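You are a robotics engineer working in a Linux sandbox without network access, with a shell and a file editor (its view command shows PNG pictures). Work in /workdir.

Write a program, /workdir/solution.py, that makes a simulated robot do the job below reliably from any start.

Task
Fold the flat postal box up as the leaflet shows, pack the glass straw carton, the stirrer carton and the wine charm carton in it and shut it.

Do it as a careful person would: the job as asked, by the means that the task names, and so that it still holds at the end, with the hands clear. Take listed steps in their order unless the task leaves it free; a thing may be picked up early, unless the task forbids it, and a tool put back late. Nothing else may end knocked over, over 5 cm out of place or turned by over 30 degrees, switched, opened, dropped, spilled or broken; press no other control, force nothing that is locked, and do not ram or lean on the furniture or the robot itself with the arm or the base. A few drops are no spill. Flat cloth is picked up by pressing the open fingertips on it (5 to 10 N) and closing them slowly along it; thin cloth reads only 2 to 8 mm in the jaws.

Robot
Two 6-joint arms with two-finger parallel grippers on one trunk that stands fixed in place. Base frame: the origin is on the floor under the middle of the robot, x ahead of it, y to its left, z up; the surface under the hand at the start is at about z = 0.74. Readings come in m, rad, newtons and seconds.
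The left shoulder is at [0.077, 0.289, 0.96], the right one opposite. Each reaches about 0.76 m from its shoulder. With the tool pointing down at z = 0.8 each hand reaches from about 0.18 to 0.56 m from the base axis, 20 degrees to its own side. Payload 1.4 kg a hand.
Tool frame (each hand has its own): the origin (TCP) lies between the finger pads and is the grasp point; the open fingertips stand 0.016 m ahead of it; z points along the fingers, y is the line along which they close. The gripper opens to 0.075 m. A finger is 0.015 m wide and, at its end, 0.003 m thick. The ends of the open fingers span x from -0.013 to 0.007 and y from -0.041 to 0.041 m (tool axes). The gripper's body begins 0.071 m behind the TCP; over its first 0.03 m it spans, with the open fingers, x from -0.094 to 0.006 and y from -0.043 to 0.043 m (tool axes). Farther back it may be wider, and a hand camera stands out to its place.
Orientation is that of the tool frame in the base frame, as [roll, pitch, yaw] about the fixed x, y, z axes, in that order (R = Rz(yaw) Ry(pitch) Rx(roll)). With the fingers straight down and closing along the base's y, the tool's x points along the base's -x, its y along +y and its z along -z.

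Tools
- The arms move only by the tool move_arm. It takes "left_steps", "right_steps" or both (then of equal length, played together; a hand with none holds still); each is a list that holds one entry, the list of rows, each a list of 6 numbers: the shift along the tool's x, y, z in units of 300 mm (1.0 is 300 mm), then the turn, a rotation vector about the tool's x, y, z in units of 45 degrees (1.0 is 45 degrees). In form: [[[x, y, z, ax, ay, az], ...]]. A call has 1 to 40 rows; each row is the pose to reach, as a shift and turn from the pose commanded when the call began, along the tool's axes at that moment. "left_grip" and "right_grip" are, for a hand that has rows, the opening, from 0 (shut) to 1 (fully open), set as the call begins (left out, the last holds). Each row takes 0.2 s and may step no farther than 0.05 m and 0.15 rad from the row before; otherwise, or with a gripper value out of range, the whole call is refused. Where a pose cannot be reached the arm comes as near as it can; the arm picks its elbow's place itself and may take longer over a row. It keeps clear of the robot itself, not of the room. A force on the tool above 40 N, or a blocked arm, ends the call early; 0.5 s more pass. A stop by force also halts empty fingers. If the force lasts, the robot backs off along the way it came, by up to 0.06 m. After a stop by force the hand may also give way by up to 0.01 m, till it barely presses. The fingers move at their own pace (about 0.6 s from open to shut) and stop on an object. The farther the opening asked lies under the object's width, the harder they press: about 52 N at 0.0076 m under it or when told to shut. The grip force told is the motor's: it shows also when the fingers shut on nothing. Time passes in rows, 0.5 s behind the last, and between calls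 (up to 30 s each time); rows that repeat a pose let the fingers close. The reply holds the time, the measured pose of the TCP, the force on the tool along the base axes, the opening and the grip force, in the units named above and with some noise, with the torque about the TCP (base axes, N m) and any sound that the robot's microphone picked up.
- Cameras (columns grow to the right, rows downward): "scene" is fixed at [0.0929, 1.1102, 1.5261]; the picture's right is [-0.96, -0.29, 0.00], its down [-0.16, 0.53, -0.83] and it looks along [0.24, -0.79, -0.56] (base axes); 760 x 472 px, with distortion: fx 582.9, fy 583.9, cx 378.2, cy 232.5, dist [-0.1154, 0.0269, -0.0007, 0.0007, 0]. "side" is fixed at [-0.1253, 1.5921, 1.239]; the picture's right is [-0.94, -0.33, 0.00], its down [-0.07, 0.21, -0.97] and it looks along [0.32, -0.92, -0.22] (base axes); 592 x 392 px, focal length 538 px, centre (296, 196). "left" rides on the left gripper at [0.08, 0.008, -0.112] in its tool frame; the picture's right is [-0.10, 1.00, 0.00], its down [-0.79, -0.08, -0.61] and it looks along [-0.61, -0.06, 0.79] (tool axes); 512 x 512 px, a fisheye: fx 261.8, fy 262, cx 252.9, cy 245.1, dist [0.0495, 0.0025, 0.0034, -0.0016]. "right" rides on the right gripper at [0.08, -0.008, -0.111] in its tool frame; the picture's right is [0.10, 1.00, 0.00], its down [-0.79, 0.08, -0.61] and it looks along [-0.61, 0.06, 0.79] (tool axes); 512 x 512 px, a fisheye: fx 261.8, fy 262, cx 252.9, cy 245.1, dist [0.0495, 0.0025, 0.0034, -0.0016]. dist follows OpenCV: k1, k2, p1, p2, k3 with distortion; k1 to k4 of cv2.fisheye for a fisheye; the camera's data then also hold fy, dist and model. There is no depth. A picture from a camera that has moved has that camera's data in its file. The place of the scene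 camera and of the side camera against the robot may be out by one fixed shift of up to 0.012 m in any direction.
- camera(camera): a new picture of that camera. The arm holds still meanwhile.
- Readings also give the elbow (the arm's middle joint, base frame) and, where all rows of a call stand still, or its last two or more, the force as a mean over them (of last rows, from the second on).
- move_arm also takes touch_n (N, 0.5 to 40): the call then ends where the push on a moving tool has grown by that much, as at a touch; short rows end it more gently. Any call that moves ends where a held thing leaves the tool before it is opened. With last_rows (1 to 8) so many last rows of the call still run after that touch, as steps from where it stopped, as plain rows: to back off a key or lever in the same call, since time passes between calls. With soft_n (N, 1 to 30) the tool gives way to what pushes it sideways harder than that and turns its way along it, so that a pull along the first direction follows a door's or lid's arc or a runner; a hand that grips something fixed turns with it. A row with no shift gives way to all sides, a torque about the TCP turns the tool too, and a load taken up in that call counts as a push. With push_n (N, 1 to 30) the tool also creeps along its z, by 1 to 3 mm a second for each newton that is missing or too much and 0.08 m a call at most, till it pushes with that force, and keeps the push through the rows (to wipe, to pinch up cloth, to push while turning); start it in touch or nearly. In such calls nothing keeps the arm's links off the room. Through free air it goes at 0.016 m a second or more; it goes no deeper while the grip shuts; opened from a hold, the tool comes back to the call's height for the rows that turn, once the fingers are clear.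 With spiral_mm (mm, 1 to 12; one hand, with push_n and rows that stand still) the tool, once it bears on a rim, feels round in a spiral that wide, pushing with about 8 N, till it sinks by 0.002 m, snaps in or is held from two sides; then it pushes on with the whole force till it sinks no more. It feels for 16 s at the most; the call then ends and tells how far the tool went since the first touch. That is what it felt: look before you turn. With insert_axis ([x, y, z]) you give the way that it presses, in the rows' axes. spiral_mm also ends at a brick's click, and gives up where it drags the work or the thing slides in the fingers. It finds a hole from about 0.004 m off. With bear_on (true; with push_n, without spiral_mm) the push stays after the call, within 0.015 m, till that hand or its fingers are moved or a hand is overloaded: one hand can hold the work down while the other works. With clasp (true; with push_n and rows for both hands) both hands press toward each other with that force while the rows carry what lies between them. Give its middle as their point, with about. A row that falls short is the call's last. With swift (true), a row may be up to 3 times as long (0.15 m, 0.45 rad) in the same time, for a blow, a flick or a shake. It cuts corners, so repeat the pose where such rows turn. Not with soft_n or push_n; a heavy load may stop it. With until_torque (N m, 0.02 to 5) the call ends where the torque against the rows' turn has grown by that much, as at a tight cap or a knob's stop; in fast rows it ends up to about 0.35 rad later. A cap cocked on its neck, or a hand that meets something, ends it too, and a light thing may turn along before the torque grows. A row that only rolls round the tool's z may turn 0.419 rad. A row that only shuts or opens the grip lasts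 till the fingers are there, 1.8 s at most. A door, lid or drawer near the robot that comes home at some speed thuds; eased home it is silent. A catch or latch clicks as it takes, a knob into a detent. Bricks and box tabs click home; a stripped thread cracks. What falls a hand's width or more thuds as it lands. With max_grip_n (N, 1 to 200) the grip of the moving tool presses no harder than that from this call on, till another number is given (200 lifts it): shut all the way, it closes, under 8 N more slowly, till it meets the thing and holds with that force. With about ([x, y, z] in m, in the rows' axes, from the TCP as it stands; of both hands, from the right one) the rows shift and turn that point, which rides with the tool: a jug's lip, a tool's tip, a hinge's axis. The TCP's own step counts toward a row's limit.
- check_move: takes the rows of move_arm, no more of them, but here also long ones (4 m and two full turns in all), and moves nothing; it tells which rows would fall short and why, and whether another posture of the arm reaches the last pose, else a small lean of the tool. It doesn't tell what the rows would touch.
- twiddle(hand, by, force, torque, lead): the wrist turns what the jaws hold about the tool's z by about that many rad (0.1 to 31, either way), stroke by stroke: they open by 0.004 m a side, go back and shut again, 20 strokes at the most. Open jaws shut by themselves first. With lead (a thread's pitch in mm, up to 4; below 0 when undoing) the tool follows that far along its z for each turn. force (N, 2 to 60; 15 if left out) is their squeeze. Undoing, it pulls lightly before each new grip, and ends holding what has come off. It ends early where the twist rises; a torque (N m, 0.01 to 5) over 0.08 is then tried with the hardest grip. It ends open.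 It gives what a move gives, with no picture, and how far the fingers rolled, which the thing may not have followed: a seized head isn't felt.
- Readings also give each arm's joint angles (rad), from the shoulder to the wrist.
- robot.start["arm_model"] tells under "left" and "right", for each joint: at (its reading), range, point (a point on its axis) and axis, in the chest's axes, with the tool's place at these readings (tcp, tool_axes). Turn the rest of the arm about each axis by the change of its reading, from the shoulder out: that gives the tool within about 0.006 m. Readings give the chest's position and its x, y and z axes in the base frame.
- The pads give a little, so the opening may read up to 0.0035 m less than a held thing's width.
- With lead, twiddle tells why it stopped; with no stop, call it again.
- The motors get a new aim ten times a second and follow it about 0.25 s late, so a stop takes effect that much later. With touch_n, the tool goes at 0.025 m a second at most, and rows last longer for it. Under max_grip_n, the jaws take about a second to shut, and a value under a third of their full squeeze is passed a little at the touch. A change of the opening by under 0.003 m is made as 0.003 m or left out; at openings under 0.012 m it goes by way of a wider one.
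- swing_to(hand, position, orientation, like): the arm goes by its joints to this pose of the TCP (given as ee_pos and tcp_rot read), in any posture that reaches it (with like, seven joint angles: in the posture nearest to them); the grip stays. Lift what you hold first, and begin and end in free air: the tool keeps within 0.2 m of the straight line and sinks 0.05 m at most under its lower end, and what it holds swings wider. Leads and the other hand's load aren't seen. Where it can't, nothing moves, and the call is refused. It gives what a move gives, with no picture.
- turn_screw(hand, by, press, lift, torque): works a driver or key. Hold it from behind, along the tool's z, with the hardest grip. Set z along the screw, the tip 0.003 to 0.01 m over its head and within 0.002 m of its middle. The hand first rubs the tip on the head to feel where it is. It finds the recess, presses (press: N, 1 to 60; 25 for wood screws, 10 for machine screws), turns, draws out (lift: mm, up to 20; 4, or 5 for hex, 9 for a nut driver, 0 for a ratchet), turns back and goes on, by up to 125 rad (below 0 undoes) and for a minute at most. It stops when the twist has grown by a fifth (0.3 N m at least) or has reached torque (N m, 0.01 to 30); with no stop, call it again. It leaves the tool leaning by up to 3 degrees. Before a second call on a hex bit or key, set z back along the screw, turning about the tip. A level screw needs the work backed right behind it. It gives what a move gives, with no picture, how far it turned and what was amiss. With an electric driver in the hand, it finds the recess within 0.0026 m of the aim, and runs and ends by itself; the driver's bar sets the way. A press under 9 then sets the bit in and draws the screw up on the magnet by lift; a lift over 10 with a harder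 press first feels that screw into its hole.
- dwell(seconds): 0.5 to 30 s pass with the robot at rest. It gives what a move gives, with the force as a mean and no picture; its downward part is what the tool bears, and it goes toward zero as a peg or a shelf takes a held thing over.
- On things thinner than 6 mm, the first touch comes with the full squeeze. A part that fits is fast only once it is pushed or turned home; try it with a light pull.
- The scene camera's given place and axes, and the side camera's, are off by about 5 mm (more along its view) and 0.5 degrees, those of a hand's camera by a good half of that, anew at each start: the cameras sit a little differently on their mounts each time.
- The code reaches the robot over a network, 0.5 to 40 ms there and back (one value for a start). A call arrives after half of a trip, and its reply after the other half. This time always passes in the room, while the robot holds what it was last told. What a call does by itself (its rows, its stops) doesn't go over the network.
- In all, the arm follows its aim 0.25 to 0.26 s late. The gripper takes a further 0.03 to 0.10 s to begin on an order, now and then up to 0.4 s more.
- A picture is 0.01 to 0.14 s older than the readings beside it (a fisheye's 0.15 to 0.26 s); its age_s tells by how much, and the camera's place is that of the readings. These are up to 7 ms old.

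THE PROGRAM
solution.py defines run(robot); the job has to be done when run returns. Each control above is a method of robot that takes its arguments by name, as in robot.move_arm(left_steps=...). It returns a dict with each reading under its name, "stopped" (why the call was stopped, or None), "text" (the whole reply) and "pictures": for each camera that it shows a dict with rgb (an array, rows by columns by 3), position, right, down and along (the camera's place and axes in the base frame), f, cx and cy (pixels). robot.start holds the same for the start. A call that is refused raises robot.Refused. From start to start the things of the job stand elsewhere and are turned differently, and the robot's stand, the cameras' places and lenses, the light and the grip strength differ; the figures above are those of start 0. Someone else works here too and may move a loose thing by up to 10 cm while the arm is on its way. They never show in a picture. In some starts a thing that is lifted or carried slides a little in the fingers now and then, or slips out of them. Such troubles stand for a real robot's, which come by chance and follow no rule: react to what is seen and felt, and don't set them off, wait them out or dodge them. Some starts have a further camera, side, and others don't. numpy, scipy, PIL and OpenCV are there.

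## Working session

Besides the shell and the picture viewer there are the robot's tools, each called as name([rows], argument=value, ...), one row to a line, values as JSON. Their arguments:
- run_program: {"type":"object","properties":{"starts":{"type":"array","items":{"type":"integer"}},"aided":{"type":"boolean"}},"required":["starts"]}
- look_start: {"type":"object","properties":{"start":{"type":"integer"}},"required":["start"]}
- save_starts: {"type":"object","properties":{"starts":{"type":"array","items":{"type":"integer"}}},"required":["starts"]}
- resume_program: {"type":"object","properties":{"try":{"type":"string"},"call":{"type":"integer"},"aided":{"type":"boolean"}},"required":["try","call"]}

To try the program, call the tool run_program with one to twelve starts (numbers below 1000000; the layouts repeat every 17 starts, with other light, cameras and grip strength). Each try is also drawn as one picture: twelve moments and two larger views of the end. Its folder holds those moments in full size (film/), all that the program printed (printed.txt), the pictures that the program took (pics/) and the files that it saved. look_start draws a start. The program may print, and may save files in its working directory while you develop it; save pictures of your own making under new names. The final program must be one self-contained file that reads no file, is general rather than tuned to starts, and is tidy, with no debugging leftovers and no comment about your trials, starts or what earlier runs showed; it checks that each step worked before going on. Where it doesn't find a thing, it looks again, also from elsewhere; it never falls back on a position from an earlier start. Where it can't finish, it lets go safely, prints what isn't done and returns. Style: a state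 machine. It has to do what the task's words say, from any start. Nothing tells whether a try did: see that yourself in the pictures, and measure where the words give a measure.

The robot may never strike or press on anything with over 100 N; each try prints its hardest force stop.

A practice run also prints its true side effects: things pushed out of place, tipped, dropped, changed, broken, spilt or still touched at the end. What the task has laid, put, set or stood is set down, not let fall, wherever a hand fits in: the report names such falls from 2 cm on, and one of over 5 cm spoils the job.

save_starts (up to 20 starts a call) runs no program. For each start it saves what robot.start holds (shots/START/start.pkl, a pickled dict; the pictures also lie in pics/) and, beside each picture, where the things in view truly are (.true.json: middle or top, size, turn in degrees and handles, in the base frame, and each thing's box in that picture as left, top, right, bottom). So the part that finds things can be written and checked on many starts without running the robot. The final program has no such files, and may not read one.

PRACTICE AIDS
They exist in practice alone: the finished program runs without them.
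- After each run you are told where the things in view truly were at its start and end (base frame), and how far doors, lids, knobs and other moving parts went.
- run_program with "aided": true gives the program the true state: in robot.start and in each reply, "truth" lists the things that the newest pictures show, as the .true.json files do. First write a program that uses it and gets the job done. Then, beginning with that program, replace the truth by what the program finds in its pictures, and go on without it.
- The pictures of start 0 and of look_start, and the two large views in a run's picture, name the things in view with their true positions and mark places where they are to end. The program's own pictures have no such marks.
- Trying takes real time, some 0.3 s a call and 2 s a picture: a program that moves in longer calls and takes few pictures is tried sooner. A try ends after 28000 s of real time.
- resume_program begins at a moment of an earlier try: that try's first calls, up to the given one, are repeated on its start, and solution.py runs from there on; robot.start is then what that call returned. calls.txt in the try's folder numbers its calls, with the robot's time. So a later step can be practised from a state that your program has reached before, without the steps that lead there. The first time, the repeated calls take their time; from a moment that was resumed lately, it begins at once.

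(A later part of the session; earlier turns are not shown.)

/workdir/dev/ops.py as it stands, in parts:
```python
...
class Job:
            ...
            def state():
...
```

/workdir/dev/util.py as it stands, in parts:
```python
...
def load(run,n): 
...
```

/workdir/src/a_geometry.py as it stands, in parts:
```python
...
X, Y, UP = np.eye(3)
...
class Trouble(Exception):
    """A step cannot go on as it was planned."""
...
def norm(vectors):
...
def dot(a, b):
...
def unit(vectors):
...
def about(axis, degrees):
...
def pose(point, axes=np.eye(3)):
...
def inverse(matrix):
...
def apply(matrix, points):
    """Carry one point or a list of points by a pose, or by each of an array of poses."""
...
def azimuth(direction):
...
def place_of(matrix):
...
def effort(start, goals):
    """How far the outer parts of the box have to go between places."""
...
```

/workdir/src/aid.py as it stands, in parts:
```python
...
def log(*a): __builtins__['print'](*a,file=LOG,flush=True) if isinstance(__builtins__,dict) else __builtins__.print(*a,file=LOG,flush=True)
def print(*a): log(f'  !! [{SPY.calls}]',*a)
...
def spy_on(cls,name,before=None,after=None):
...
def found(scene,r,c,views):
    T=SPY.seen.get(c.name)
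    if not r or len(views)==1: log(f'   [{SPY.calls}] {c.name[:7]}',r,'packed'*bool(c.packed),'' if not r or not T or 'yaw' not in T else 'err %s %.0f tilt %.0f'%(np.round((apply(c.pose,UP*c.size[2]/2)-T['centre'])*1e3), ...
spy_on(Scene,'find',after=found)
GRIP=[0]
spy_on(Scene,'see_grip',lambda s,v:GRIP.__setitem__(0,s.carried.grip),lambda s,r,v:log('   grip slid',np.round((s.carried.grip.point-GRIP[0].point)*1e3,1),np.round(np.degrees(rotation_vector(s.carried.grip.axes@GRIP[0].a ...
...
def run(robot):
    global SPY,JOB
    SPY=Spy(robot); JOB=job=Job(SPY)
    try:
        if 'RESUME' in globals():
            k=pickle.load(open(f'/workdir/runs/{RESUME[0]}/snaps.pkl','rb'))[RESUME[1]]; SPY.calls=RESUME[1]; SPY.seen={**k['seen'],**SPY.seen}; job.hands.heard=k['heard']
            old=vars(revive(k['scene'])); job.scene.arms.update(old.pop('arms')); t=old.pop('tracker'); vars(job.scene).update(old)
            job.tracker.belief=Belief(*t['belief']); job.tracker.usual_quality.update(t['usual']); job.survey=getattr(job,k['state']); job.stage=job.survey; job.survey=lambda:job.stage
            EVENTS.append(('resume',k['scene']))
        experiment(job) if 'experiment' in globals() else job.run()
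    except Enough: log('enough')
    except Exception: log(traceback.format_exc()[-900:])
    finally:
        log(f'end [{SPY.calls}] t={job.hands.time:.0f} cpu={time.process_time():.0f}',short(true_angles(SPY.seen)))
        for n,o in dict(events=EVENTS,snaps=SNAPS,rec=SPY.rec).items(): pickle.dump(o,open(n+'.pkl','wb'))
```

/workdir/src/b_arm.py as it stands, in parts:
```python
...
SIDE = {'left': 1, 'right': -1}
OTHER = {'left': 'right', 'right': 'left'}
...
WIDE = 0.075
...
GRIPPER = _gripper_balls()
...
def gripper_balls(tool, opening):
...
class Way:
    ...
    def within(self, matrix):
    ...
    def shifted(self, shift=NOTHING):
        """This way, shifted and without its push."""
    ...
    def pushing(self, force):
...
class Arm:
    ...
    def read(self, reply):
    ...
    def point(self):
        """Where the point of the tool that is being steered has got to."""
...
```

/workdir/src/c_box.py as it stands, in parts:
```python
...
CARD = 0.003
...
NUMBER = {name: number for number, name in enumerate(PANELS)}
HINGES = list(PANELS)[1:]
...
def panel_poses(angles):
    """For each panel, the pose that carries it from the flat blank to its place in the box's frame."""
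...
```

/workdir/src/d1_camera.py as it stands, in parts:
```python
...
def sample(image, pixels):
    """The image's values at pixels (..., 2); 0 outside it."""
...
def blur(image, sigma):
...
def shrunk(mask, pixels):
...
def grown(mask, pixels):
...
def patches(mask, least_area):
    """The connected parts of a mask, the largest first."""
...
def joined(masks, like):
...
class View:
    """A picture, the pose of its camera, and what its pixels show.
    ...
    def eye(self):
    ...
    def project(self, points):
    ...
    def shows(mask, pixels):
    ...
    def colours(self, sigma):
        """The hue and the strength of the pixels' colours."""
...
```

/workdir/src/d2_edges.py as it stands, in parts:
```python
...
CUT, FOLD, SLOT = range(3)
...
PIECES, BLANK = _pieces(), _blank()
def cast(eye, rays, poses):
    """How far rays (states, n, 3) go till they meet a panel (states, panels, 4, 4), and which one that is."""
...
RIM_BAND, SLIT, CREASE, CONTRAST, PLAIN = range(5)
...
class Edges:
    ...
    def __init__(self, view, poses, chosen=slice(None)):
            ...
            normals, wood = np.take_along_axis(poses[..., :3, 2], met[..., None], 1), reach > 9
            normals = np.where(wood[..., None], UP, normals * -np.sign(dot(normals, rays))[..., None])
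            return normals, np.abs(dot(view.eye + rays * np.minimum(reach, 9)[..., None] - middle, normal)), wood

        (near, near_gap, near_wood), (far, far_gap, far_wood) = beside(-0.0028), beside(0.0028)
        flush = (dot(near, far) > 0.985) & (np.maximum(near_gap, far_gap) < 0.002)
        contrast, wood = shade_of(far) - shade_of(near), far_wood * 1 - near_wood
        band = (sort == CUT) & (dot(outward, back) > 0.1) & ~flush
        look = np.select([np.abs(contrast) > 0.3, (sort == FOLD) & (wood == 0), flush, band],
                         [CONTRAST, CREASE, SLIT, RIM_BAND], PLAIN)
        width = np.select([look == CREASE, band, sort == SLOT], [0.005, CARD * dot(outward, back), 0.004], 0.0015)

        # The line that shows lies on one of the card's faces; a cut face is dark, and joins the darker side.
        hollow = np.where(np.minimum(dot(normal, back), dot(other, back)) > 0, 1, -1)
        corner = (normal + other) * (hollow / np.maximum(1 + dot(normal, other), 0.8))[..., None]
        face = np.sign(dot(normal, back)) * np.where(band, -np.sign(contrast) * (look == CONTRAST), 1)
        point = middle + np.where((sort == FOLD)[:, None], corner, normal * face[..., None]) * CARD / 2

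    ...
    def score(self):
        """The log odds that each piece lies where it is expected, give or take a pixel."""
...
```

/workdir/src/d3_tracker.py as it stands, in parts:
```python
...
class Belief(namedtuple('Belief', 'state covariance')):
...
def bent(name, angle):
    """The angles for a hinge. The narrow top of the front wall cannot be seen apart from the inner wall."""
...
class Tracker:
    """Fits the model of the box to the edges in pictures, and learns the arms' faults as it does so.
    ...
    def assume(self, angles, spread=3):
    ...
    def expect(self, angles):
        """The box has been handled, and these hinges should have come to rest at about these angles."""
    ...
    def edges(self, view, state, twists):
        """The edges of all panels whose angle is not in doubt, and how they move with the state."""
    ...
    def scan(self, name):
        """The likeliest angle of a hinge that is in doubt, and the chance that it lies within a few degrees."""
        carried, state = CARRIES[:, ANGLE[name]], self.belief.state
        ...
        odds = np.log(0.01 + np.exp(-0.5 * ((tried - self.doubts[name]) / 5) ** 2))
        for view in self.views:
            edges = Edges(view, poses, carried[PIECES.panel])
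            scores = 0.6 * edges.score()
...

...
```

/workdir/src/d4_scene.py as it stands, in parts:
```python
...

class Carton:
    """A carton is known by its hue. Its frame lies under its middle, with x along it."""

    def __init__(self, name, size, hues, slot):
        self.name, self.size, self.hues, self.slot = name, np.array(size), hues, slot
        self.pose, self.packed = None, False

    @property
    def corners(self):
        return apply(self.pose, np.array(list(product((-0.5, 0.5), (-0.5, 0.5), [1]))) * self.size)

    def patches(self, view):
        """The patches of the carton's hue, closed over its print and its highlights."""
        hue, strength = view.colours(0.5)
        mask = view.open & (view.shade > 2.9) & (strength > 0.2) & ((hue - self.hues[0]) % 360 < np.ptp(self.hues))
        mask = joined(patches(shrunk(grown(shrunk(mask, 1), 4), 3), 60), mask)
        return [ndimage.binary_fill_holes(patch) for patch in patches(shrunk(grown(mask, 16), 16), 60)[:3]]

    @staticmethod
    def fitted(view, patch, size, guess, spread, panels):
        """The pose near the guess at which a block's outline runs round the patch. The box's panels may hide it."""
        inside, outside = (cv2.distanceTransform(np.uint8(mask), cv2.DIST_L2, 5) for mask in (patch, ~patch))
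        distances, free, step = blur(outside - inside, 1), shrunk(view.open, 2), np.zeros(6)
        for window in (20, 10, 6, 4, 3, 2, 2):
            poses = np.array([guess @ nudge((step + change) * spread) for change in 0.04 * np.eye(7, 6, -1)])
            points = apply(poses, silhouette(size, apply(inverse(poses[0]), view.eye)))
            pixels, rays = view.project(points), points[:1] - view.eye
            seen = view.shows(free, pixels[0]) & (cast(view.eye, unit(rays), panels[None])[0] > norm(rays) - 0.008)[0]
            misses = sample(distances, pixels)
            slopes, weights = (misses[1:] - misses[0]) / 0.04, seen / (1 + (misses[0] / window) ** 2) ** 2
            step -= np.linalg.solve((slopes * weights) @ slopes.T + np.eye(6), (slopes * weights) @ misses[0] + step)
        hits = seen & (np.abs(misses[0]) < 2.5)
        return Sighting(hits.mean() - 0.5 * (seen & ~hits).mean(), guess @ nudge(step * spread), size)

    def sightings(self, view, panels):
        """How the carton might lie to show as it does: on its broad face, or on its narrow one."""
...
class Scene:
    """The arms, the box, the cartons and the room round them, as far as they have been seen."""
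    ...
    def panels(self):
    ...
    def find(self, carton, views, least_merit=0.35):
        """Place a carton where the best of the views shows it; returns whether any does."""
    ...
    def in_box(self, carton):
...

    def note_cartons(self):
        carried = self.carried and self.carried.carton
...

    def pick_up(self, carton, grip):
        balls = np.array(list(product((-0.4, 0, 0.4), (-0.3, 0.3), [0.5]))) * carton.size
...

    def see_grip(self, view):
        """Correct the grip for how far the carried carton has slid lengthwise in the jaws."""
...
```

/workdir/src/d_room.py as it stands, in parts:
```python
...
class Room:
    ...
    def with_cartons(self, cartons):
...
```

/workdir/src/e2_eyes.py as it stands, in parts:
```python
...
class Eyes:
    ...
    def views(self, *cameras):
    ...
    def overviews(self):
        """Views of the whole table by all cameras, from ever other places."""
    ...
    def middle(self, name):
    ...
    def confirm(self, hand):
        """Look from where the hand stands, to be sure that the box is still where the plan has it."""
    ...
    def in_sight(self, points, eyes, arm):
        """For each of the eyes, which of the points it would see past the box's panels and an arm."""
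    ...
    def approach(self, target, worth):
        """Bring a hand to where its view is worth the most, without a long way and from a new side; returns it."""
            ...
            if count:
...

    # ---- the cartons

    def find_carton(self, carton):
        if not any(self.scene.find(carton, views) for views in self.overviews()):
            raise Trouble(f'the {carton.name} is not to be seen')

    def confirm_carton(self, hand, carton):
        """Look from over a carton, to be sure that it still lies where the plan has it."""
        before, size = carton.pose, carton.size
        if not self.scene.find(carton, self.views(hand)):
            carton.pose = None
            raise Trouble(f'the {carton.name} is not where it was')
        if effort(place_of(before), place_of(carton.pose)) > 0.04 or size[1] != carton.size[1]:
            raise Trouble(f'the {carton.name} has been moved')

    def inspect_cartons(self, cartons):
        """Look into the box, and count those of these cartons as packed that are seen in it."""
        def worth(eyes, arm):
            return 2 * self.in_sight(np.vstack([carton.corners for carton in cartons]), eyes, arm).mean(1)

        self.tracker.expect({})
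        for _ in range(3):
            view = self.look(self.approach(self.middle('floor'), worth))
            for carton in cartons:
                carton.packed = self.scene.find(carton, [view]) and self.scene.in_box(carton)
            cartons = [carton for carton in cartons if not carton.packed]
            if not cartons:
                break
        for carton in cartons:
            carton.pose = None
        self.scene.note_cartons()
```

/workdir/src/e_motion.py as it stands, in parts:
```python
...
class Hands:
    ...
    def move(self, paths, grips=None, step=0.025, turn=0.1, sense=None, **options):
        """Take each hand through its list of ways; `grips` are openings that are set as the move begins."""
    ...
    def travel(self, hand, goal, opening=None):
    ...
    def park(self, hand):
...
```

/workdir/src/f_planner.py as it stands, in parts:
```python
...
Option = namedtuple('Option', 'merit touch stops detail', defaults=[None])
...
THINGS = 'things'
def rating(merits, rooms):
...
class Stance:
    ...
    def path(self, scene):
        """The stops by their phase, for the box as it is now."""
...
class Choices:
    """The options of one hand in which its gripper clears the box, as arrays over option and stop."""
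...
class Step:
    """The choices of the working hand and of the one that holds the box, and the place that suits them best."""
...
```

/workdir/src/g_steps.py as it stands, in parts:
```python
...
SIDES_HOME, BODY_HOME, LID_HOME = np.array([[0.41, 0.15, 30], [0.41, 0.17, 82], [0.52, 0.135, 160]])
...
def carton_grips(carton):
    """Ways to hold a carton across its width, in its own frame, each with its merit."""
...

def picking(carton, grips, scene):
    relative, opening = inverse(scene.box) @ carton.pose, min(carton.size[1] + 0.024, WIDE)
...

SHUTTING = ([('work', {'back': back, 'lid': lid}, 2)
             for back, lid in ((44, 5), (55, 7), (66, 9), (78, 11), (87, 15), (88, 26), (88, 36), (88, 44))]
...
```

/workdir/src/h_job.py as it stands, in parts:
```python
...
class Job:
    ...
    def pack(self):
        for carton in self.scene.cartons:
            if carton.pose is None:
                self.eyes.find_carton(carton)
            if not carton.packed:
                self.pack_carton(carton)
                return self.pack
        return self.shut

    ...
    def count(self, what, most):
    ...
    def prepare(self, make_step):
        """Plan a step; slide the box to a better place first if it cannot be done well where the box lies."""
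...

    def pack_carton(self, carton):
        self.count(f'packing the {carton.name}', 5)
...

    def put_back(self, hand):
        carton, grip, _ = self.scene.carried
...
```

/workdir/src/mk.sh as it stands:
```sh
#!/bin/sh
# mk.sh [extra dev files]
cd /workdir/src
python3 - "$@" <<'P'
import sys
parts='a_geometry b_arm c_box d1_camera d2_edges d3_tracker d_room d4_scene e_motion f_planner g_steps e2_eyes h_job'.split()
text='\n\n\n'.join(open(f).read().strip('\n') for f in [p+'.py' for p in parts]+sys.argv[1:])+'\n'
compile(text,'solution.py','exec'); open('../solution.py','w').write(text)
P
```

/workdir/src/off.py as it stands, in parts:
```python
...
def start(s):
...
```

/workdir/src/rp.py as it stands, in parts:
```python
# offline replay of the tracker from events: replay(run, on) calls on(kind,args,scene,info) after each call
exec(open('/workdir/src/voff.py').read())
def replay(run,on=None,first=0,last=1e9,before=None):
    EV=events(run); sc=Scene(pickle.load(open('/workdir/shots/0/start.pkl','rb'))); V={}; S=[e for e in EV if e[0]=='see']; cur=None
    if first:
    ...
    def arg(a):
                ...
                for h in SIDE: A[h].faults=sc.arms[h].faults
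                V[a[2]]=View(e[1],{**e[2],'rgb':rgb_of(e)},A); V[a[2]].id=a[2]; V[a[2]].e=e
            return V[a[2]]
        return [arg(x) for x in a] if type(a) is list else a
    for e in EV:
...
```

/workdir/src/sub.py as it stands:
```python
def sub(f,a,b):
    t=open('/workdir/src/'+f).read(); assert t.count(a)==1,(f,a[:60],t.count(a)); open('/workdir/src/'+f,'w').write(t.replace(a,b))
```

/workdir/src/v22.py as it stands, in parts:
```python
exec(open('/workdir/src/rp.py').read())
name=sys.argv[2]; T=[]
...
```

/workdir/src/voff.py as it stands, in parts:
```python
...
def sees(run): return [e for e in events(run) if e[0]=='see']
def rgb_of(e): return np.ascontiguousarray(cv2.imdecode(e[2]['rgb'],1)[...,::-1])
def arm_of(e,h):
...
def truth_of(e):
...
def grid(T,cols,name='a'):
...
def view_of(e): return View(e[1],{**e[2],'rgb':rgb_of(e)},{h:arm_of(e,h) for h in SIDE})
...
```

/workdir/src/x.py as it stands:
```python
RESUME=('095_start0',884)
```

View /workdir/v/a.png

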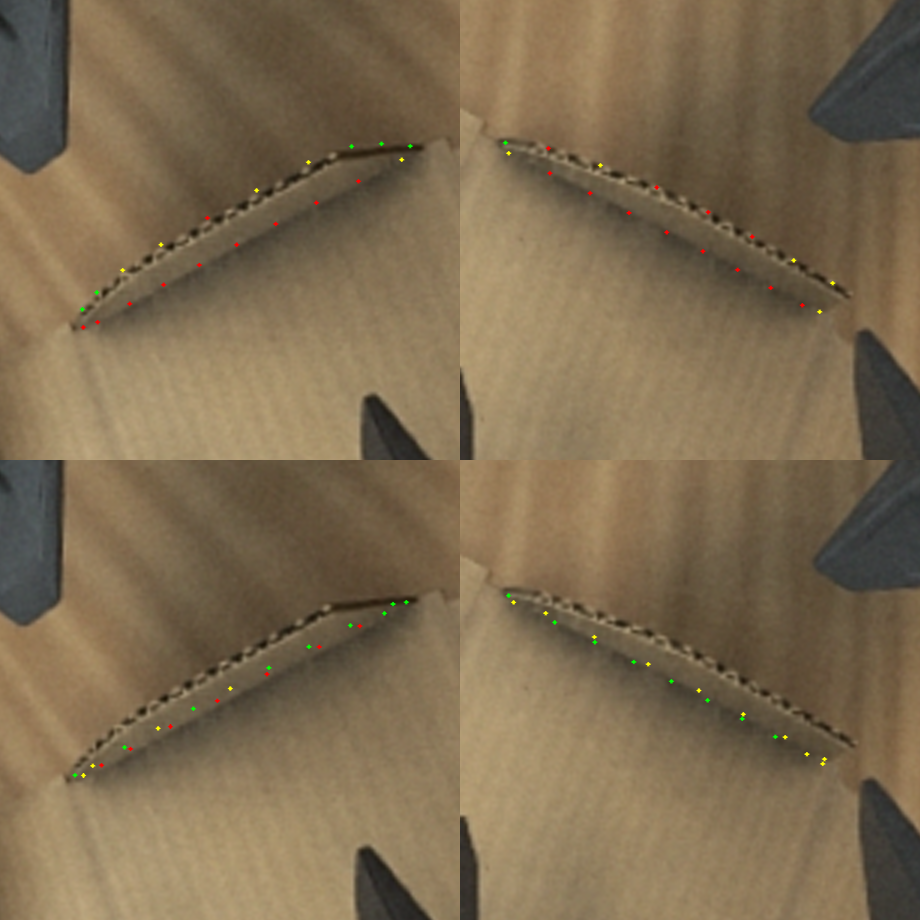

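```bash
cd /workdir/src; cat > v23.py <<'E'
# collect scan cases: v23.py run...
exec(open('/workdir/src/rp.py').read())
for run in sys.argv[1:]:
    C=[]; seen=set()
    def before(k,a,sc,cur):
        t=sc.tracker
        if k=='resolve':
            true=truth_of(cur)[1]; key=t.views[0].id if t.views else None
            if key in seen: return
            seen.add(key); C.append(dict(run=run,call=cur[3]['call'],doubts=dict(t.doubts),state=t.belief.state.copy(),views=[(v.id,v.pose,{h:a.faults for h,a in sc.arms.items()}) for v in t.views],true=true))
    replay(run,None,before=before); pickle.dump(C,open(f'/workdir/v/scan_{run}.pkl','wb')); print(run,len(C))
E
cat > v24.py <<'E'
# evaluate scans: variants given as python snippets that patch the source of d2_edges
exec(open('/workdir/src/voff.py').read())
src=open('/workdir/src/d2_edges.py').read(); exec(open('/workdir/src/variants.py').read()); K={}
for n,subs in VARIANTS.items():
    s=src
    for a,b in subs: assert a in s,a; s=s.replace(a,b)
    g=dict(globals()); exec(s,g); K[n]=g['Edges']
R=defaultdict(list)
for f in sorted(glob.glob('/workdir/v/scan_*.pkl')):
    C=pickle.load(open(f,'rb')); S=sees(C[0]['run'])
    for c in C:
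        t=Tracker({}); t.views=[]
        for i,P,F in c['views']:
            A={h:arm_of(S[i],h) for h in SIDE}
            for h in SIDE: A[h].faults=F[h]
            v=View(S[i][1],{**S[i][2],'rgb':rgb_of(S[i])},A); v.pose=P; t.views.append(v)
        for n in K:
            Edges=K[n]; t.belief=Belief(c['state'].copy(),np.eye(59)); t.doubts=dict(c['doubts'])
            for name in HINGES:
                if name in t.doubts:
                    a,ch=t.scan(name); tr=c['true'][name]+c['true']['inner']*(name=='top'); R[n].append((a-tr,ch,name,tr,c['run'][-7:],c['call'])); t.assume(bent(name,a),2); del t.doubts[name]
for n,r in R.items():
    e=np.abs([x[0] for x in r]); print(n,len(e),'median %.1f mean %.2f >4: %d'%(np.median(e),e.mean(),(e>4).sum()),[(x[2],round(x[3]),round(x[0]),round(float(x[1]),2),x[4][-3:],x[5]) for x in r if abs(x[0])>4])
E
cat > variants.py <<'E'
L="look = np.select([np.abs(contrast) > 0.3,"
VARIANTS={'now':[],
 'rim.5':[(L,"look = np.select([(np.abs(contrast) > 0.3) & ~(band & (dot(outward, back) > 0.5)),")],
 'rim.75':[(L,"look = np.select([(np.abs(contrast) > 0.3) & ~(band & (dot(outward, back) > 0.75)),")],
}
E
(python3 v23.py 095_start0 095_start5 & python3 v23.py 095_start13 095_start104; wait); time python3 v24.py
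```

```text
Still running in the background as job /tmp/bash_jobs.1000/50191dc89645 (pid 14129).
```

```bash
cat /tmp/bash_jobs.1000/50191dc89645/stdout /tmp/bash_jobs.1000/50191dc89645/stderr; top -bn1 | head -14; free -m
```

```text
now 39 median 0.6 mean 1.64 >4: 5 [('ear_rf', 96, 9, 0.96, 'rt0', 404), ('wing_l', 20, -5, 1.0, 'rt0', 628), ('wing_l', 22, -4, 1.0, 'rt0', 649), ('wing_l', 100, 11, 1.0, 'rt0', 700), ('wing_r', 94, 8, 0.74, 'rt0', 802)]
rim.5 39 median 0.6 mean 1.27 >4: 3 [('wing_l', 20, -5, 1.0, 'rt0', 628), ('wing_l', 22, -4, 1.0, 'rt0', 649), ('wing_l', 100, 11, 1.0, 'rt0', 700)]
rim.75 39 median 0.6 mean 1.45 >4: 4 [('wing_l', 20, -5, 1.0, 'rt0', 628), ('wing_l', 22, -4, 1.0, 'rt0', 649), ('wing_l', 100, 11, 1.0, 'rt0', 700), ('wing_r', 94, 8, 0.7, 'rt0', 802)]
bash: line 504: 14136 Killed                     python3 v23.py 095_start13 095_start104
bash: line 504: 14135 Killed                     python3 v23.py 095_start0 095_start5

real	0m9.806s
user	0m9.151s
sys	0m0.470s
top - 03:20:06 up 11:02,  0 users,  load average: 1.87, 4.09, 3.46
Tasks: 81 total, 1 running, 80 sleep, 0 d-sleep, 0 stopped, 0 zombie
%Cpu(s):  0.0 us,  2.4 sy,  0.0 ni, 97.6 id,  0.0 wa,  0.0 hi,  0.0 si,  0.0 st 
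MiB Mem :   3984.7 total,   3512.0 free,    319.3 used,    376.0 buff/cache     
MiB Swap:      0.0 total,      0.0 free,      0.0 used.   3665.4 avail Mem 

  PID USER      PR  NI    VIRT    RES    SHR S  %CPU  %MEM     TIME+ COMMAND
14162 root      20   0       0      0      0 I   5.0   0.0   0:01.26 kworker/1+
    1 root      10 -10   67140  14496   9916 S   0.0   0.4   1:47.38 process_a+
    2 root      20   0       0      0      0 S   0.0   0.0   0:00.01 kthreadd
    3 root      20   0       0      0      0 S   0.0   0.0   0:00.00 pool_work+
    4 root       0 -20       0      0      0 I   0.0   0.0   0:00.00 kworker/R+
    5 root       0 -20       0      0      0 I   0.0   0.0   0:00.00 kworker/R+
    6 root       0 -20       0      0      0 I   0.0   0.0   0:00.00 kworker/R+
               total        used        free      shared  buff/cache   available
Mem:            3984         319        3512          13         376        3665
Swap:              0           0           0
```

```bash
cd /workdir/src; python3 - <<'E'
from sub import sub
sub('rp.py',"V[a[2]].e=e\n","V[a[2]].e=e\n                for k in list(V)[:-14]: del V[k]\n")
sub('v24.py',"src=open('/workdir/src/d2_edges.py').read();","src=open('/workdir/src/d2_edges.py').read()+open('/workdir/src/d3_tracker.py').read();")
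sub('v24.py',"K[n]=g['Edges']","K[n]=g['Tracker']")
sub('v24.py',"Edges=K[n]; t.belief","t.__class__=K[n]; t.belief")
E
cat > variants.py <<'E'
L="look = np.select([np.abs(contrast) > 0.3,"
RIM=(L,"look = np.select([(np.abs(contrast) > 0.3) & ~(band & (dot(outward, back) > 0.5)),")
RIM2=(L,"look = np.select([(np.abs(contrast) > 0.3) & ~(band & (dot(outward, back) > 0.3)),")
def own(w): return ("scores = 0.6 * edges.score()",f"scores = 0.6 * edges.score() * np.where((PIECES.panel == NUMBER[name]) & (PIECES.sort == FOLD), {w}, 1)[edges.piece]")
VARIANTS={'now':[],'rim':[RIM],'rim+own0':[RIM,own(0)],'rim+own.3':[RIM,own(0.3)],'rim2+own0':[RIM2,own(0)]}
E
(timeout 250 python3 v23.py 095_start5 & timeout 250 python3 v23.py 095_start13 095_start104; wait); time timeout 300 python3 v24.py
```

```text
095_start5 4
095_start13 33
095_start104 30
now 117 median 0.7 mean 1.44 >4: 10 [('ear_rf', 96, 9, 0.96, 'rt0', 404), ('wing_l', 20, -5, 1.0, 'rt0', 628), ('wing_l', 22, -4, 1.0, 'rt0', 649), ('wing_l', 100, 11, 1.0, 'rt0', 700), ('wing_r', 94, 8, 0.74, 'rt0', 802), ('wing_l', 101, 10, 0.83, '104', 632), ('flap', 80, 5, 1.0, '104', 792), ('side_l', 91, 7, 0.75, 't13', 643), ('wing_l', 99, 13, 1.0, 't13', 682), ('flap', 80, 5, 1.0, 't13', 869)]
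rim 117 median 0.7 mean 1.24 >4: 7 [('wing_l', 20, -5, 1.0, 'rt0', 628), ('wing_l', 22, -4, 1.0, 'rt0', 649), ('wing_l', 100, 11, 1.0, 'rt0', 700), ('wing_l', 101, 10, 0.83, '104', 632), ('flap', 80, 5, 1.0, '104', 792), ('wing_l', 99, 13, 1.0, 't13', 682), ('flap', 80, 5, 1.0, 't13', 869)]
rim+own0 117 median 0.6 mean 0.93 >4: 4 [('wing_l', 20, -5, 1.0, 'rt0', 628), ('wing_l', 22, -4, 1.0, 'rt0', 649), ('flap', 80, 5, 1.0, '104', 792), ('flap', 80, 5, 1.0, 't13', 869)]
rim+own.3 117 median 0.6 mean 0.94 >4: 4 [('wing_l', 20, -5, 1.0, 'rt0', 628), ('wing_l', 22, -4, 1.0, 'rt0', 649), ('flap', 80, 5, 1.0, '104', 792), ('flap', 80, 5, 1.0, 't13', 869)]
rim2+own0 117 median 0.6 mean 0.93 >4: 4 [('wing_l', 20, -5, 1.0, 'rt0', 628), ('wing_l', 22, -4, 1.0, 'rt0', 649), ('flap', 80, 5, 1.0, '104', 792), ('flap', 80, 5, 1.0, 't13', 869)]
real	0m30.737s
user	0m30.478s
sys	0m0.311s
```

```bash
cd /workdir/src; python3 - <<'E'
from sub import sub
sub('d2_edges.py',"""        look = np.select([np.abs(contrast) > 0.3, (sort == FOLD) & (wood == 0), flush, band],
                         [CONTRAST, CREASE, SLIT, RIM_BAND], PLAIN)""","""        face_on = band & (dot(outward, back) > 0.5)
        look = np.select([face_on, np.abs(contrast) > 0.3, (sort == FOLD) & (wood == 0), flush, band],
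                         [RIM_BAND, CONTRAST, CREASE, SLIT, RIM_BAND], PLAIN)""")
sub('d3_tracker.py',"""        for view in self.views:
            edges = Edges(view, poses, carried[PIECES.panel])""","""        moving = carried[PIECES.panel] & ~((PIECES.panel == NUMBER[name]) & (PIECES.sort == FOLD))
        for view in self.views:
            edges = Edges(view, poses, moving)""")
E
./mk.sh truth.py aid.py x.py
```

```text
(no output)
```

resume_program(try="095_start0", call=884, aided=true)

```text
start 0: the program ran to its end; ended at 1820 s after 126 calls; force stops 0; side effects: none; picture: runs/098_start0/film.png
truly, at the start (base frame, m): flat postal box middle [0.393, 0.166, 0.741], turned -92.0 degrees; glass straw carton middle [0.25, -0.158, 0.753], turned 71.0 degrees; flat postal box inside top [0.395, 0.166, 0.743], turned -92.0 degrees; stirrer carton middle [0.319, -0.185, 0.753], turned 68.0 degrees; wine charm carton middle [0.387, -0.213, 0.754], turned 65.0 degrees; white order tray middle [0.319, -0.185, 0.746], turned 68.0 degrees; flat postal box front wall middle [0.29, 0.169, 0.741], turned to -0.0 degrees (shut 90.0, open 0.0); flat postal box wall top middle [0.26, 0.17, 0.741], turned to -0.0 degrees (shut 90.0, open 0.0); flat postal box right front ear middle [0.287, 0.041, 0.741], turned to -0.0 degrees (shut 90.0, open 0.0); flat postal box inner wall middle [0.231, 0.171, 0.741], turned to 0.0 degrees (shut 90.0, open 0.0); flat postal box right side middle [0.39, 0.038, 0.741], turned to 0.0 degrees (shut 90.0, open 0.0); flat postal box left front ear middle [0.295, 0.297, 0.741], turned to -0.0 degrees (shut 90.0, open 0.0); flat postal box back wall middle [0.497, 0.162, 0.741], turned to -0.0 degrees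 (shut 90.0, open 0.0); flat postal box left side middle [0.397, 0.294, 0.741], turned to 0.0 degrees (shut 90.0, open 0.0); flat postal box right back ear middle [0.492, 0.035, 0.741], turned to 0.0 degrees (shut 90.0, open 0.0); flat postal box left back ear middle [0.5, 0.29, 0.741], turned to 0.0 degrees (shut 90.0, open 0.0)
truly, at the end (base frame, m): flat postal box middle [0.354, 0.288, 0.741], turned 3.0 degrees; glass straw carton middle [0.355, 0.291, 0.752], turned 94.0 degrees; flat postal box inside top [0.354, 0.29, 0.743], turned 3.0 degrees; stirrer carton middle [0.404, 0.294, 0.752], turned 94.0 degrees; wine charm carton middle [0.297, 0.287, 0.753], turned 94.0 degrees; flat postal box lid flap middle [0.341, 0.528, 0.858], turned to 79.3 degrees (shut 90.0, open 0.0); flat postal box right lid wing middle [0.44, 0.471, 0.822], turned to 93.4 degrees (shut 90.0, open 0.0); flat postal box lid middle [0.344, 0.473, 0.803], turned to -0.8 degrees (shut 90.0, open 0.0); flat postal box left lid wing middle [0.251, 0.461, 0.822], turned to 100.1 degrees (shut 90.0, open 0.0); flat postal box right back ear middle [0.422, 0.362, 0.767], turned to 95.3 degrees (shut 90.0, open 0.0); flat postal box back wall middle [0.349, 0.388, 0.755], turned to 29.9 degrees (shut 90.0, open 0.0); flat postal box left back ear middle [0.278, 0.355, 0.769], turned to 94.3 degrees (shut 90.0, open 0.0); flat postal box wall top middle [0.358, 0.215, 0.795], turned to 86.5 degrees (shut 90.0, open 0.0); flat postal box right side middle [0.455, 0.293, 0.768], turned to 91.1 degrees (shut 90.0, open 0.0); white order tray middle [0.319, -0.185, 0.746], turned 68.0 degrees; flat postal box left side middle [0.252, 0.283, 0.768], turned to 89.0 degrees (shut 90.0, open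 0.0)
truly, parts that move: flat postal box front wall turns from 90 (shut) to 0 (open) degrees: -0 at the start, -0 to 89.5 on the way, 89.5 at the end; flat postal box wall top turns from 90 (shut) to 0 (open) degrees: -0 at the start, -0 to 86.6 on the way, 86.5 at the end; flat postal box right front ear turns from 90 (shut) to 0 (open) degrees: -0 at the start, -0 to 89.6 on the way, 89.6 at the end; flat postal box inner wall turns from 90 (shut) to 0 (open) degrees: 0 at the start, 0 to 92.7 on the way, 92.7 at the end; flat postal box right side turns from 90 (shut) to 0 (open) degrees: 0 at the start, 0 to 91.1 on the way, 91.1 at the end; flat postal box left front ear turns from 90 (shut) to 0 (open) degrees: -0 at the start, -0 to 89.9 on the way, 89.7 at the end; flat postal box back wall turns from 90 (shut) to 0 (open) degrees: -0 at the start, -0 to 30.2 on the way, 29.9 at the end; flat postal box left side turns from 90 (shut) to 0 (open) degrees: 0 at the start, 0 to 89.4 on the way, 89 at the end
```

```bash
cd /workdir; cat runs/098_start0/log.txt | cut -c1-250| tail -40
```

```text
   [888] glass s True  err [0. 2. 0.] 1 tilt 0
   grip slid [-3.2  0.   0. ] [0. 0. 0.]
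   [902] glass s True  err [ 4. 12.  1.] -1 tilt 0
[902] t=1625 cpu=2 packing the stirrer carton
   [906] stirrer True  err [2. 4. 0.] 1 tilt 0
   grip slid [0. 0. 0.] [0. 0. 0.]
   [920] glass s False packed 
   [920] stirrer False  
   [923] glass s True  err [-2.  4.  1.] 1 tilt 0
   [923] stirrer True  err [0. 2. 1.] 1 tilt 0
[923] t=1663 cpu=3 packing the wine charm carton
   [927] wine ch True  err [2. 5. 0.] 1 tilt 0
   grip slid [0. 0. 0.] [0. 0. 0.]
   [941] glass s False packed 
   [941] stirrer False packed 
   [941] wine ch True  err [1. 1. 1.] 1 tilt 0
   [944] glass s True  err [3. 1. 1.] 2 tilt 0
   [944] stirrer False  
   [947] stirrer False  
[953] t=1707 cpu=5 packing the stirrer carton
[953] t=1707 cpu=5 sliding the box
   plan 1.7 r z[ 0.6  0.  -0.8] at [ 0.39  0.14 92.59] plan 1.0 r z[ 0.6 -0.  -0.8] at [ 0.39  0.14 92.67] plan 1.4 r z[ 0.4 -0.  -0.9] at [ 0.39  0.14 92.67] -> ^89 | side_l 89/89 ear_lf 97/90 inner 101/93 wing_l 108/100 | r1.4 r1.4 r1.4 r1.4 r0.9 r
   [973] stirrer False  
  !! [973] In state pack: the stirrer carton is not where it was.
[973] t=1741 cpu=7 getting over troubles
[982] t=1749 cpu=7 packing the stirrer carton
   [986] stirrer True  err [-0.  2.  1.] 0 tilt 0
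  !! [989] In state pack: the jaws missed the stirrer carton.
[989] t=1768 cpu=12 getting over troubles
[994] t=1772 cpu=12 packing the stirrer carton
   [998] stirrer True  err [-0.  2.  1.] 1 tilt 0
  !! [1001] In state pack: the jaws missed the stirrer carton.
[1001] t=1788 cpu=18 getting over troubles
[1006] t=1793 cpu=18 packing the stirrer carton
  !! [1006] In state pack: the arms do not reach the box.
[1006] t=1793 cpu=39 getting over troubles
[1009] t=1816 cpu=39 packing the stirrer carton
  !! [1009] In state pack: packing the stirrer carton did not work.
  !! [1010] Not done: the cartons are not all packed; the lid is not shut; the hands are not clear.
end [1010] t=1820 cpu=39 front=90 top=86 ear_rf=90 inner=93 side_r=91 ear_lf=90 back=30 side_l=89 ear_rb=95 ear_lb=94 wing_l=100 lid=-1 flap=79 wing_r=93
```

```bash
cd /workdir/src; cat > v20.py <<'E'
exec(open('/workdir/src/voff.py').read())
S=sees('098_start0'); C=Scene(pickle.load(open('/workdir/shots/0/start.pkl','rb'))).cartons; T=[]
for e in S:
    if e[3]['call'] not in (902,920,923,941,944,947,973,986): continue
    v=view_of(e); im=np.uint8(np.clip(v.rgb-4,0,255))[...,::-1].copy()
    for m,col in [(v.open,(0,0,255))]+[(p,(0,255,0)) for c in C for p in c.patches(v)]:
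        cs,_=cv2.findContours(np.uint8(m),cv2.RETR_LIST,cv2.CHAIN_APPROX_NONE); cv2.drawContours(im,cs,-1,col,1)
    T.append(im[20:380,76:436])
grid(T,4)
E
python3 v20.py
```

```text
(no output)
```

View /workdir/v/a.png

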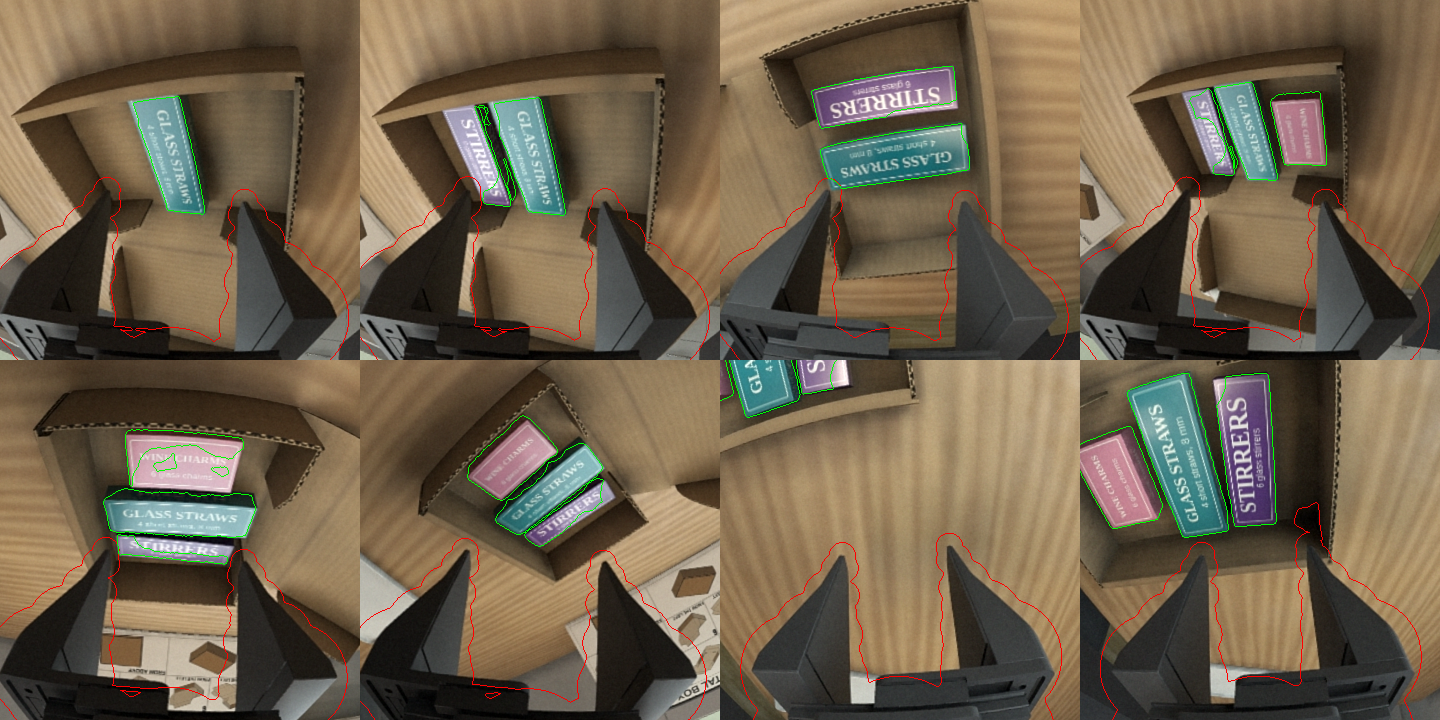

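```bash
cd /workdir/src; python3 - <<'E'
from sub import sub
def cut(f,a,b,new=''):
    t=open(f).read(); i=t.index(a); j=t.index(b,i) if b else len(t); open(f,'w').write(t[:i]+new+t[j:])
cut('d4_scene.py','class Carton:','    @staticmethod\n    def fitted','''class Carton:
    """A carton is known by its hue. Its frame lies under its middle, with x along it.

    `slot` is its place in the box, and `berth` its pose in the box's frame once it has been packed.
    """

    def __init__(self, name, size, hues, slot):
        self.name, self.size, self.hues, self.slot = name, np.array(size), hues, slot
        self.pose, self.berth = None, None

    def top(self, carton_pose):
        """Points all over its upper face."""
        return apply(carton_pose, np.mgrid[-0.45:0.45:12j, -0.35:0.35:4j, 1:2].reshape(3, -1).T * self.size)

    def gaps(self, points):
        local = apply(inverse(self.pose), points) - UP * self.size / 2
        return norm(np.maximum(np.abs(local) - self.size / 2, 0))

    def patches(self, view):
        """The patches of the carton's hue, closed over its print and its highlights."""
        hue, strength = view.colours(0.5)
        faint = view.open & (view.shade > 2.9) & (strength > 0.11) & ((hue - self.hues[0]) % 360 < np.ptp(self.hues))
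        mask = ndimage.binary_propagation(shrunk(faint & (strength > 0.2), 1), mask=shrunk(faint, 1))
        mask = joined(patches(shrunk(grown(mask, 4), 3), 60), mask)
        return [ndimage.binary_fill_holes(patch) for patch in patches(shrunk(grown(mask, 16), 16), 60)[:3]]

    def shows_at(self, carton_pose, view, panels):
        """Whether a view has the carton's hue on most of what it would show of it at that pose."""
        points = self.top(carton_pose)
        pixels = view.project(points)[unhidden(view, points, panels)]
        return len(pixels) > 12 and view.shows(joined(self.patches(view), view.open), pixels).mean() > 0.6

''')
sub('d4_scene.py','''class Carton:''','''def unhidden(view, points, panels):
    """Which of the points neither an arm nor a panel hides."""
    rays = points - view.eye
    before_panels = cast(view.eye, unit(rays)[None], panels[None])[0][0] > norm(rays) - 0.008
    return before_panels & view.shows(shrunk(view.open, 2), view.project(points))


class Carton:''')
sub('d4_scene.py',"distances, free, step = blur(outside - inside, 1), shrunk(view.open, 2), np.zeros(6)","distances, step = blur(outside - inside, 1), np.zeros(6)")
cut('d4_scene.py',"            pixels, rays = view.project(points), points[:1] - view.eye","            slopes, weights","""            seen, misses = unhidden(view, points[0], panels), sample(distances, view.project(points))
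""")
cut('d4_scene.py','    def note_cartons(self):','    def pick_up(','''    def others(self, carton):
        """The other cartons whose places are known; those that are packed go along with the box."""
        for other in self.cartons:
            if other.berth is not None:
                other.pose = self.box @ other.berth
        return [other for other in self.cartons if other is not carton and other.pose is not None]

    def note_cartons(self):
        lying = self.others(self.carried and self.carried.carton)
        self.room = self.furniture.with_cartons([carton for carton in lying if not self.in_box(carton)])

''')
cut('e2_eyes.py','    # ---- the cartons',None,'''    # ---- the cartons

    def look_into_box(self, cartons):
        """A view in which the places of these cartons in the box show well."""
        def worth(eyes, arm):
            return 2 * self.in_sight(points, eyes, arm).mean(1)

        points = np.vstack([carton.top(self.scene.box @ pose([*carton.slot, CARD])) for carton in cartons])[::5]
        return self.look(self.approach(self.middle('floor'), worth))

    def find_carton(self, carton):
        seen = []
        for views in self.overviews():
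            seen += views + [self.look_into_box(self.scene.cartons)]
            if self.scene.find(carton, seen[-4:]):
                return
        if not self.scene.find(carton, seen, 0.1):
            raise Trouble(f'the {carton.name} is not to be seen')

    def confirm_carton(self, hand, carton):
        """Look from over a carton, to be sure that it still lies where the plan has it."""
        before, size, views = carton.pose, carton.size, self.views(hand)
        if not self.scene.find(carton, views, 0.45) and not carton.shows_at(before, views[0], self.scene.panels):
            carton.pose = None
            raise Trouble(f'the {carton.name} is not where it was')
        if effort(place_of(before), place_of(carton.pose)) > 0.04 or size[1] != carton.size[1]:
            raise Trouble(f'the {carton.name} has been moved')

    def check_packed(self):
        """See that the packed cartons lie in their berths; those that do not have to be found anew."""
        unseen = [carton for carton in self.scene.cartons if carton.berth is not None]
        self.tracker.expect({})
        for _ in range(3):
            view, box = self.look_into_box(unseen), self.scene.box
            unseen = [carton for carton in unseen if not carton.shows_at(box @ carton.berth, view, self.scene.panels)]
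            if not unseen:
                break
        for carton in unseen:
            carton.pose = carton.berth = None
''')
cut('g_steps.py','def picking(','SHUTTING =','''def picking(carton, scene):
    """The choices for taking a carton where it lies, with the jaws as wide as its neighbours allow."""
    options, others = [], scene.others(carton)
    for way, merit in carton_grips(carton):
        for opening in np.minimum(carton.size[1] + np.array([0.024, 0.014, 0.007]), WIDE):
            balls = gripper_balls(way.within(carton.pose).tool, opening)
            if all((other.gaps(balls) - GRIPPER[:, 3]).min() > 0.003 for other in others):
                stops = partial(upright_stops, way.within(inverse(scene.box) @ carton.pose), opening, 0.08)
                options.append(Option(merit + 20 * (opening - carton.size[1]), (THINGS, 'floor'), stops, (way, opening)))
                break
    return Choices(options, scene.angles) if options else None


def placing(hand, carton, grips, height, angles):
    berths = [pose([*carton.slot, height], about(UP, turn)) for turn in (0, 180)]
    options = [Option(merit, ['floor'], partial(upright_stops, grip[0].within(berth), carton.size[1] + 0.004, 0.08), grip)
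               for (grip, merit), berth in product(grips, berths)]
    return Step(Choices(options, angles), home=BODY_HOME, hands=[hand])


''')
sub('h_job.py',"""            if carton.pose is None:
                self.eyes.find_carton(carton)
            if not carton.packed:
                self.pack_carton(carton)
                return self.pack
""","""            if carton.berth is None:
                self.pack_carton(carton)
                return self.pack
""")
cut('h_job.py','    def pack_carton(','    def put_back(','''    def carton_grips(self, carton):
        """The hand that takes a carton best, and its grips with their merits."""
        choices, best = picking(carton, self.scene), (-np.inf, None, [])
        for hand in SIDE if choices else ():
            fits = choices.fits(hand, self.scene.box, self.scene.room, 30)
            scores = rating(fits.merits, fits.rooms) - 1.5
            if scores.max(initial=-np.inf) > best[0]:
                best = scores.max(), hand, [(choices.options[n].detail, score) for n, score in zip(fits.numbers, scores)]
        return best[1:]

    def pack_carton(self, carton):
        """Take a carton to its slot. One that has fallen into the box stays there if it cannot be taken."""
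        scene, hands, what = self.scene, self.hands, f'packing the {carton.name}'
        self.count(what, 8)
        if carton.pose is None:
            self.eyes.find_carton(carton)
        hand, grips = self.carton_grips(carton)
        if scene.in_box(carton) and (not grips or self.tries[what] > 4):
            carton.berth = inverse(scene.box) @ carton.pose
            return
        if not grips:
            carton.pose = None
            raise Trouble(f'no hand reaches the {carton.name}')
        plan = self.prepare(partial(placing, hand, carton, grips, scene.bed(carton)))
        grip, opening = plan.worker.option.detail
        self.pick(hand, carton, grip, opening)
        hands.travel(hand, plan.worker.path(scene)['hover'][0].way)
        scene.see_grip(self.eyes.confirm(hand))
        self.set_down(hand, plan.worker.path(scene)['work'][0].way.tool @ inverse(grip.tool))
        carton.berth = inverse(scene.box) @ carton.pose
        self.eyes.check_packed()

    def pick(self, hand, carton, grip, opening):
        hands = self.hands
        hands.park(OTHER[hand])
        hands.travel(hand, grip.within(carton.pose).shifted(UP * 0.08), opening)
        self.eyes.confirm_carton(hand, carton)
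        way = grip.within(carton.pose)
        hands.move({hand: [way.shifted(UP * 0.03), way.shifted(UP * 0.012)]})
        hands.move({hand: [way]}, step=0.004)
        hands.grip(hand, 0, 20)
        if abs(hands[hand].opening - carton.size[1]) > 0.005:
            raise Trouble(f'the jaws missed the {carton.name}')
        self.scene.pick_up(carton, grip)
        hands.move({hand: [way.shifted(UP * 0.01), way.shifted(UP * 0.08)]}, step=0.015)

    def set_down(self, hand, goal):
        """Lower the carried carton to that pose till it rests, and let it go."""
        (carton, grip, _), hands = self.scene.carried, self.hands
        way = grip.within(goal)
        hands.move({hand: [way.shifted(UP * height) for height in (0.08, 0.04, 0.008)]}, step=0.012)
        hands.move({hand: [way, way.pushing(-UP * 3)]}, step=0.004)
        if hands[hand].point[2] > way.point[2] + 0.012:
            raise Trouble(f'the {carton.name} has caught on something')
        carton.pose, self.scene.carried = goal, None
        hands.grip(hand, carton.size[1] + 0.005)
        hands.move({hand: [way.shifted(UP * 0.03), way.shifted(UP * 0.08)]}, step=0.012)

''')
sub('d4_scene.py',"""    def pick_up(""","""    def bed(self, carton):
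        \"\"\"The height at which a carton comes to lie in its slot: on the floor, or on one that has fallen there.\"\"\"
        outline = apply(self.box, carton.top(pose([*carton.slot, -0.01])) )
        return CARD + max([other.size[2] for other in self.others(carton) if other.gaps(outline).min() < 0.008], default=0)

    def pick_up(""".replace("-0.01])) )","-0.01])))"))
sub('aid.py',"'packed'*bool(c.packed),","")
sub('aid.py',"GRIP=[0]","spy_on(Carton,'shows_at',after=lambda c,r,*a:r or log(f'   [{SPY.calls}] {c.name[:7]} does not show'))\nGRIP=[0]")
sub('aid.py',"            job.tracker.belief=Belief","            for c in job.scene.cartons: c.berth=getattr(c,'berth',None)\n            job.tracker.belief=Belief")
E
grep -n "packed\b" a_*.py [b-h]*_*.py | cut -c1-150; cat > v21.py <<'E'
exec(open('/workdir/src/voff.py').read())
sc=Scene(pickle.load(open('/workdir/shots/0/start.pkl','rb'))); C=sc.cartons
for run in ('097_start0','098_start0'):
  for e in sees(run)[:16]:
    if e[1]=='scene' or e[3]['carried']: continue
    v=view_of(e); box,ang=truth_of(e); out=''
    for c in C:
        T=e[3]['truth'].get(c.name)
        if not T: out+=' | -'; continue
        P=pose(np.array(T['centre'])-UP*c.size[2]/2+[0,0.004,0],about(UP,T['yaw'])); c.pose=None
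        s=max(c.sightings(v,box@panel_poses(ang)),key=lambda s:s.merit,default=None)
        out+=' | %d'%c.shows_at(P,v,box@panel_poses(ang))+('' if not s else ' %.2f %s %.0f'%(s.merit,np.round((inverse(P)@s.pose)[:2,3]*1e3),(azimuth(s.pose[:3,0])-T['yaw']+90)%180-90))
    print(e[3]['call'],out)
E
python3 v21.py
```

```text
d4_scene.py:33:    `slot` is its place in the box, and `berth` its pose in the box's frame once it has been packed.
d4_scene.py:142:        """The other cartons whose places are known; those that are packed go along with the box."""
e2_eyes.py:169:    def check_packed(self):
e2_eyes.py:170:        """See that the packed cartons lie in their berths; those that do not have to be found anew."""
h_job.py:7:          'pack': 'the cartons are not all packed', 'shut': 'the lid is not shut', 'finish': 'the hands are not clear'}
h_job.py:388:        self.eyes.check_packed()
888  | 1 0.96 [-4. -2.] 1 | 0 -0.32 [-55.  12.] 44 | 0 0.48 [ 1. -4.] 1
902  | 1 0.57 [-3.  0.] 0 | 0 | 0
906  | 0 -2.80 [ 5189. -8997.] 34 | 1 0.93 [-2. -2.] 1 | 0 -0.33 [-59. -13.] -88
920  | 1 0.49 [-2.  0.] 1 | 1 0.30 [24. -0.] -3 | 0
924  | 0 | 0 -0.32 [-335.   43.] -25 | 1 0.62 [ 1. -1.] 1
938  | 1 0.59 [-3.  1.] -0 | 1 0.37 [19. -3.] -0 | 1 0.59 [0. 1.] -1
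941  | 1 0.57 [-5.  1.] 0 | 1 0.36 [22. -2.] -1 | 1 0.59 [-2. -0.] 0
944  | 1 0.57 [-4.  1.] 0 | 1 0.43 [18. -3.] -0 | 1 0.58 [-0.  0.] -0
947  | 1 0.57 [-5.  1.] 0 | 1 0.42 [18. -3.] 0 | 1 0.61 [-1.  0.] -0
950  | 1 0.59 [-3.  1.] 0 | 1 0.37 [21. -3.] -1 | 1 0.56 [-2. -0.] 0
888  | 1 0.93 [-4. -2.] 1 | 0 -0.27 [-54.  13.] 43 | 0 0.44 [ 1. -4.] 1
902  | 1 0.45 [ 9. -5.] 0 | 0 | 0
906  | 0 -2.82 [ 5259. -9096.] 32 | 1 0.89 [-1. -2.] 1 | 0
920  | 1 0.31 [ 9. -7.] 1 | 1 0.32 [ 9. -7.] -1 | 0 -0.31 [298. 135.] 19
923  | 1 0.87 [-2.  1.] 1 | 1 0.95 [-1.  0.] 1 | 0
927  | 0 | 0 -0.26 [-338.   28.] -22 | 1 0.55 [ 0. -2.] 1
941  | 1 0.79 [ 6. -8.] 2 | 1 0.37 [ 5. -6.] -0 | 1 0.94 [-3. -1.] 1
944  | 1 0.63 [-2. -2.] 2 | 1 0.25 [-1. -0.] 0 | 0 0.15 [-2.  0.] 1
947  | 1 0.71 [-2. -2.] 2 | 1 0.25 [-3. -5.] 4 | 1 0.95 [-2.  1.] 1
952  | 1 0.90 [-6. -2.] 1 | 1 0.75 [-8. -4.] -1 | 1 0.88 [-1.  1.] -0
953  | 1 0.41 [7. 1.] 1 | 1 0.45 [3. 1.] -4 | 1 0.55 [11.  3.] 5
957  | 1 0.52 [-2.  4.] 0 | 1 0.32 [-3. -3.] 3 | 1 0.71 [-3.  1.] 1
```

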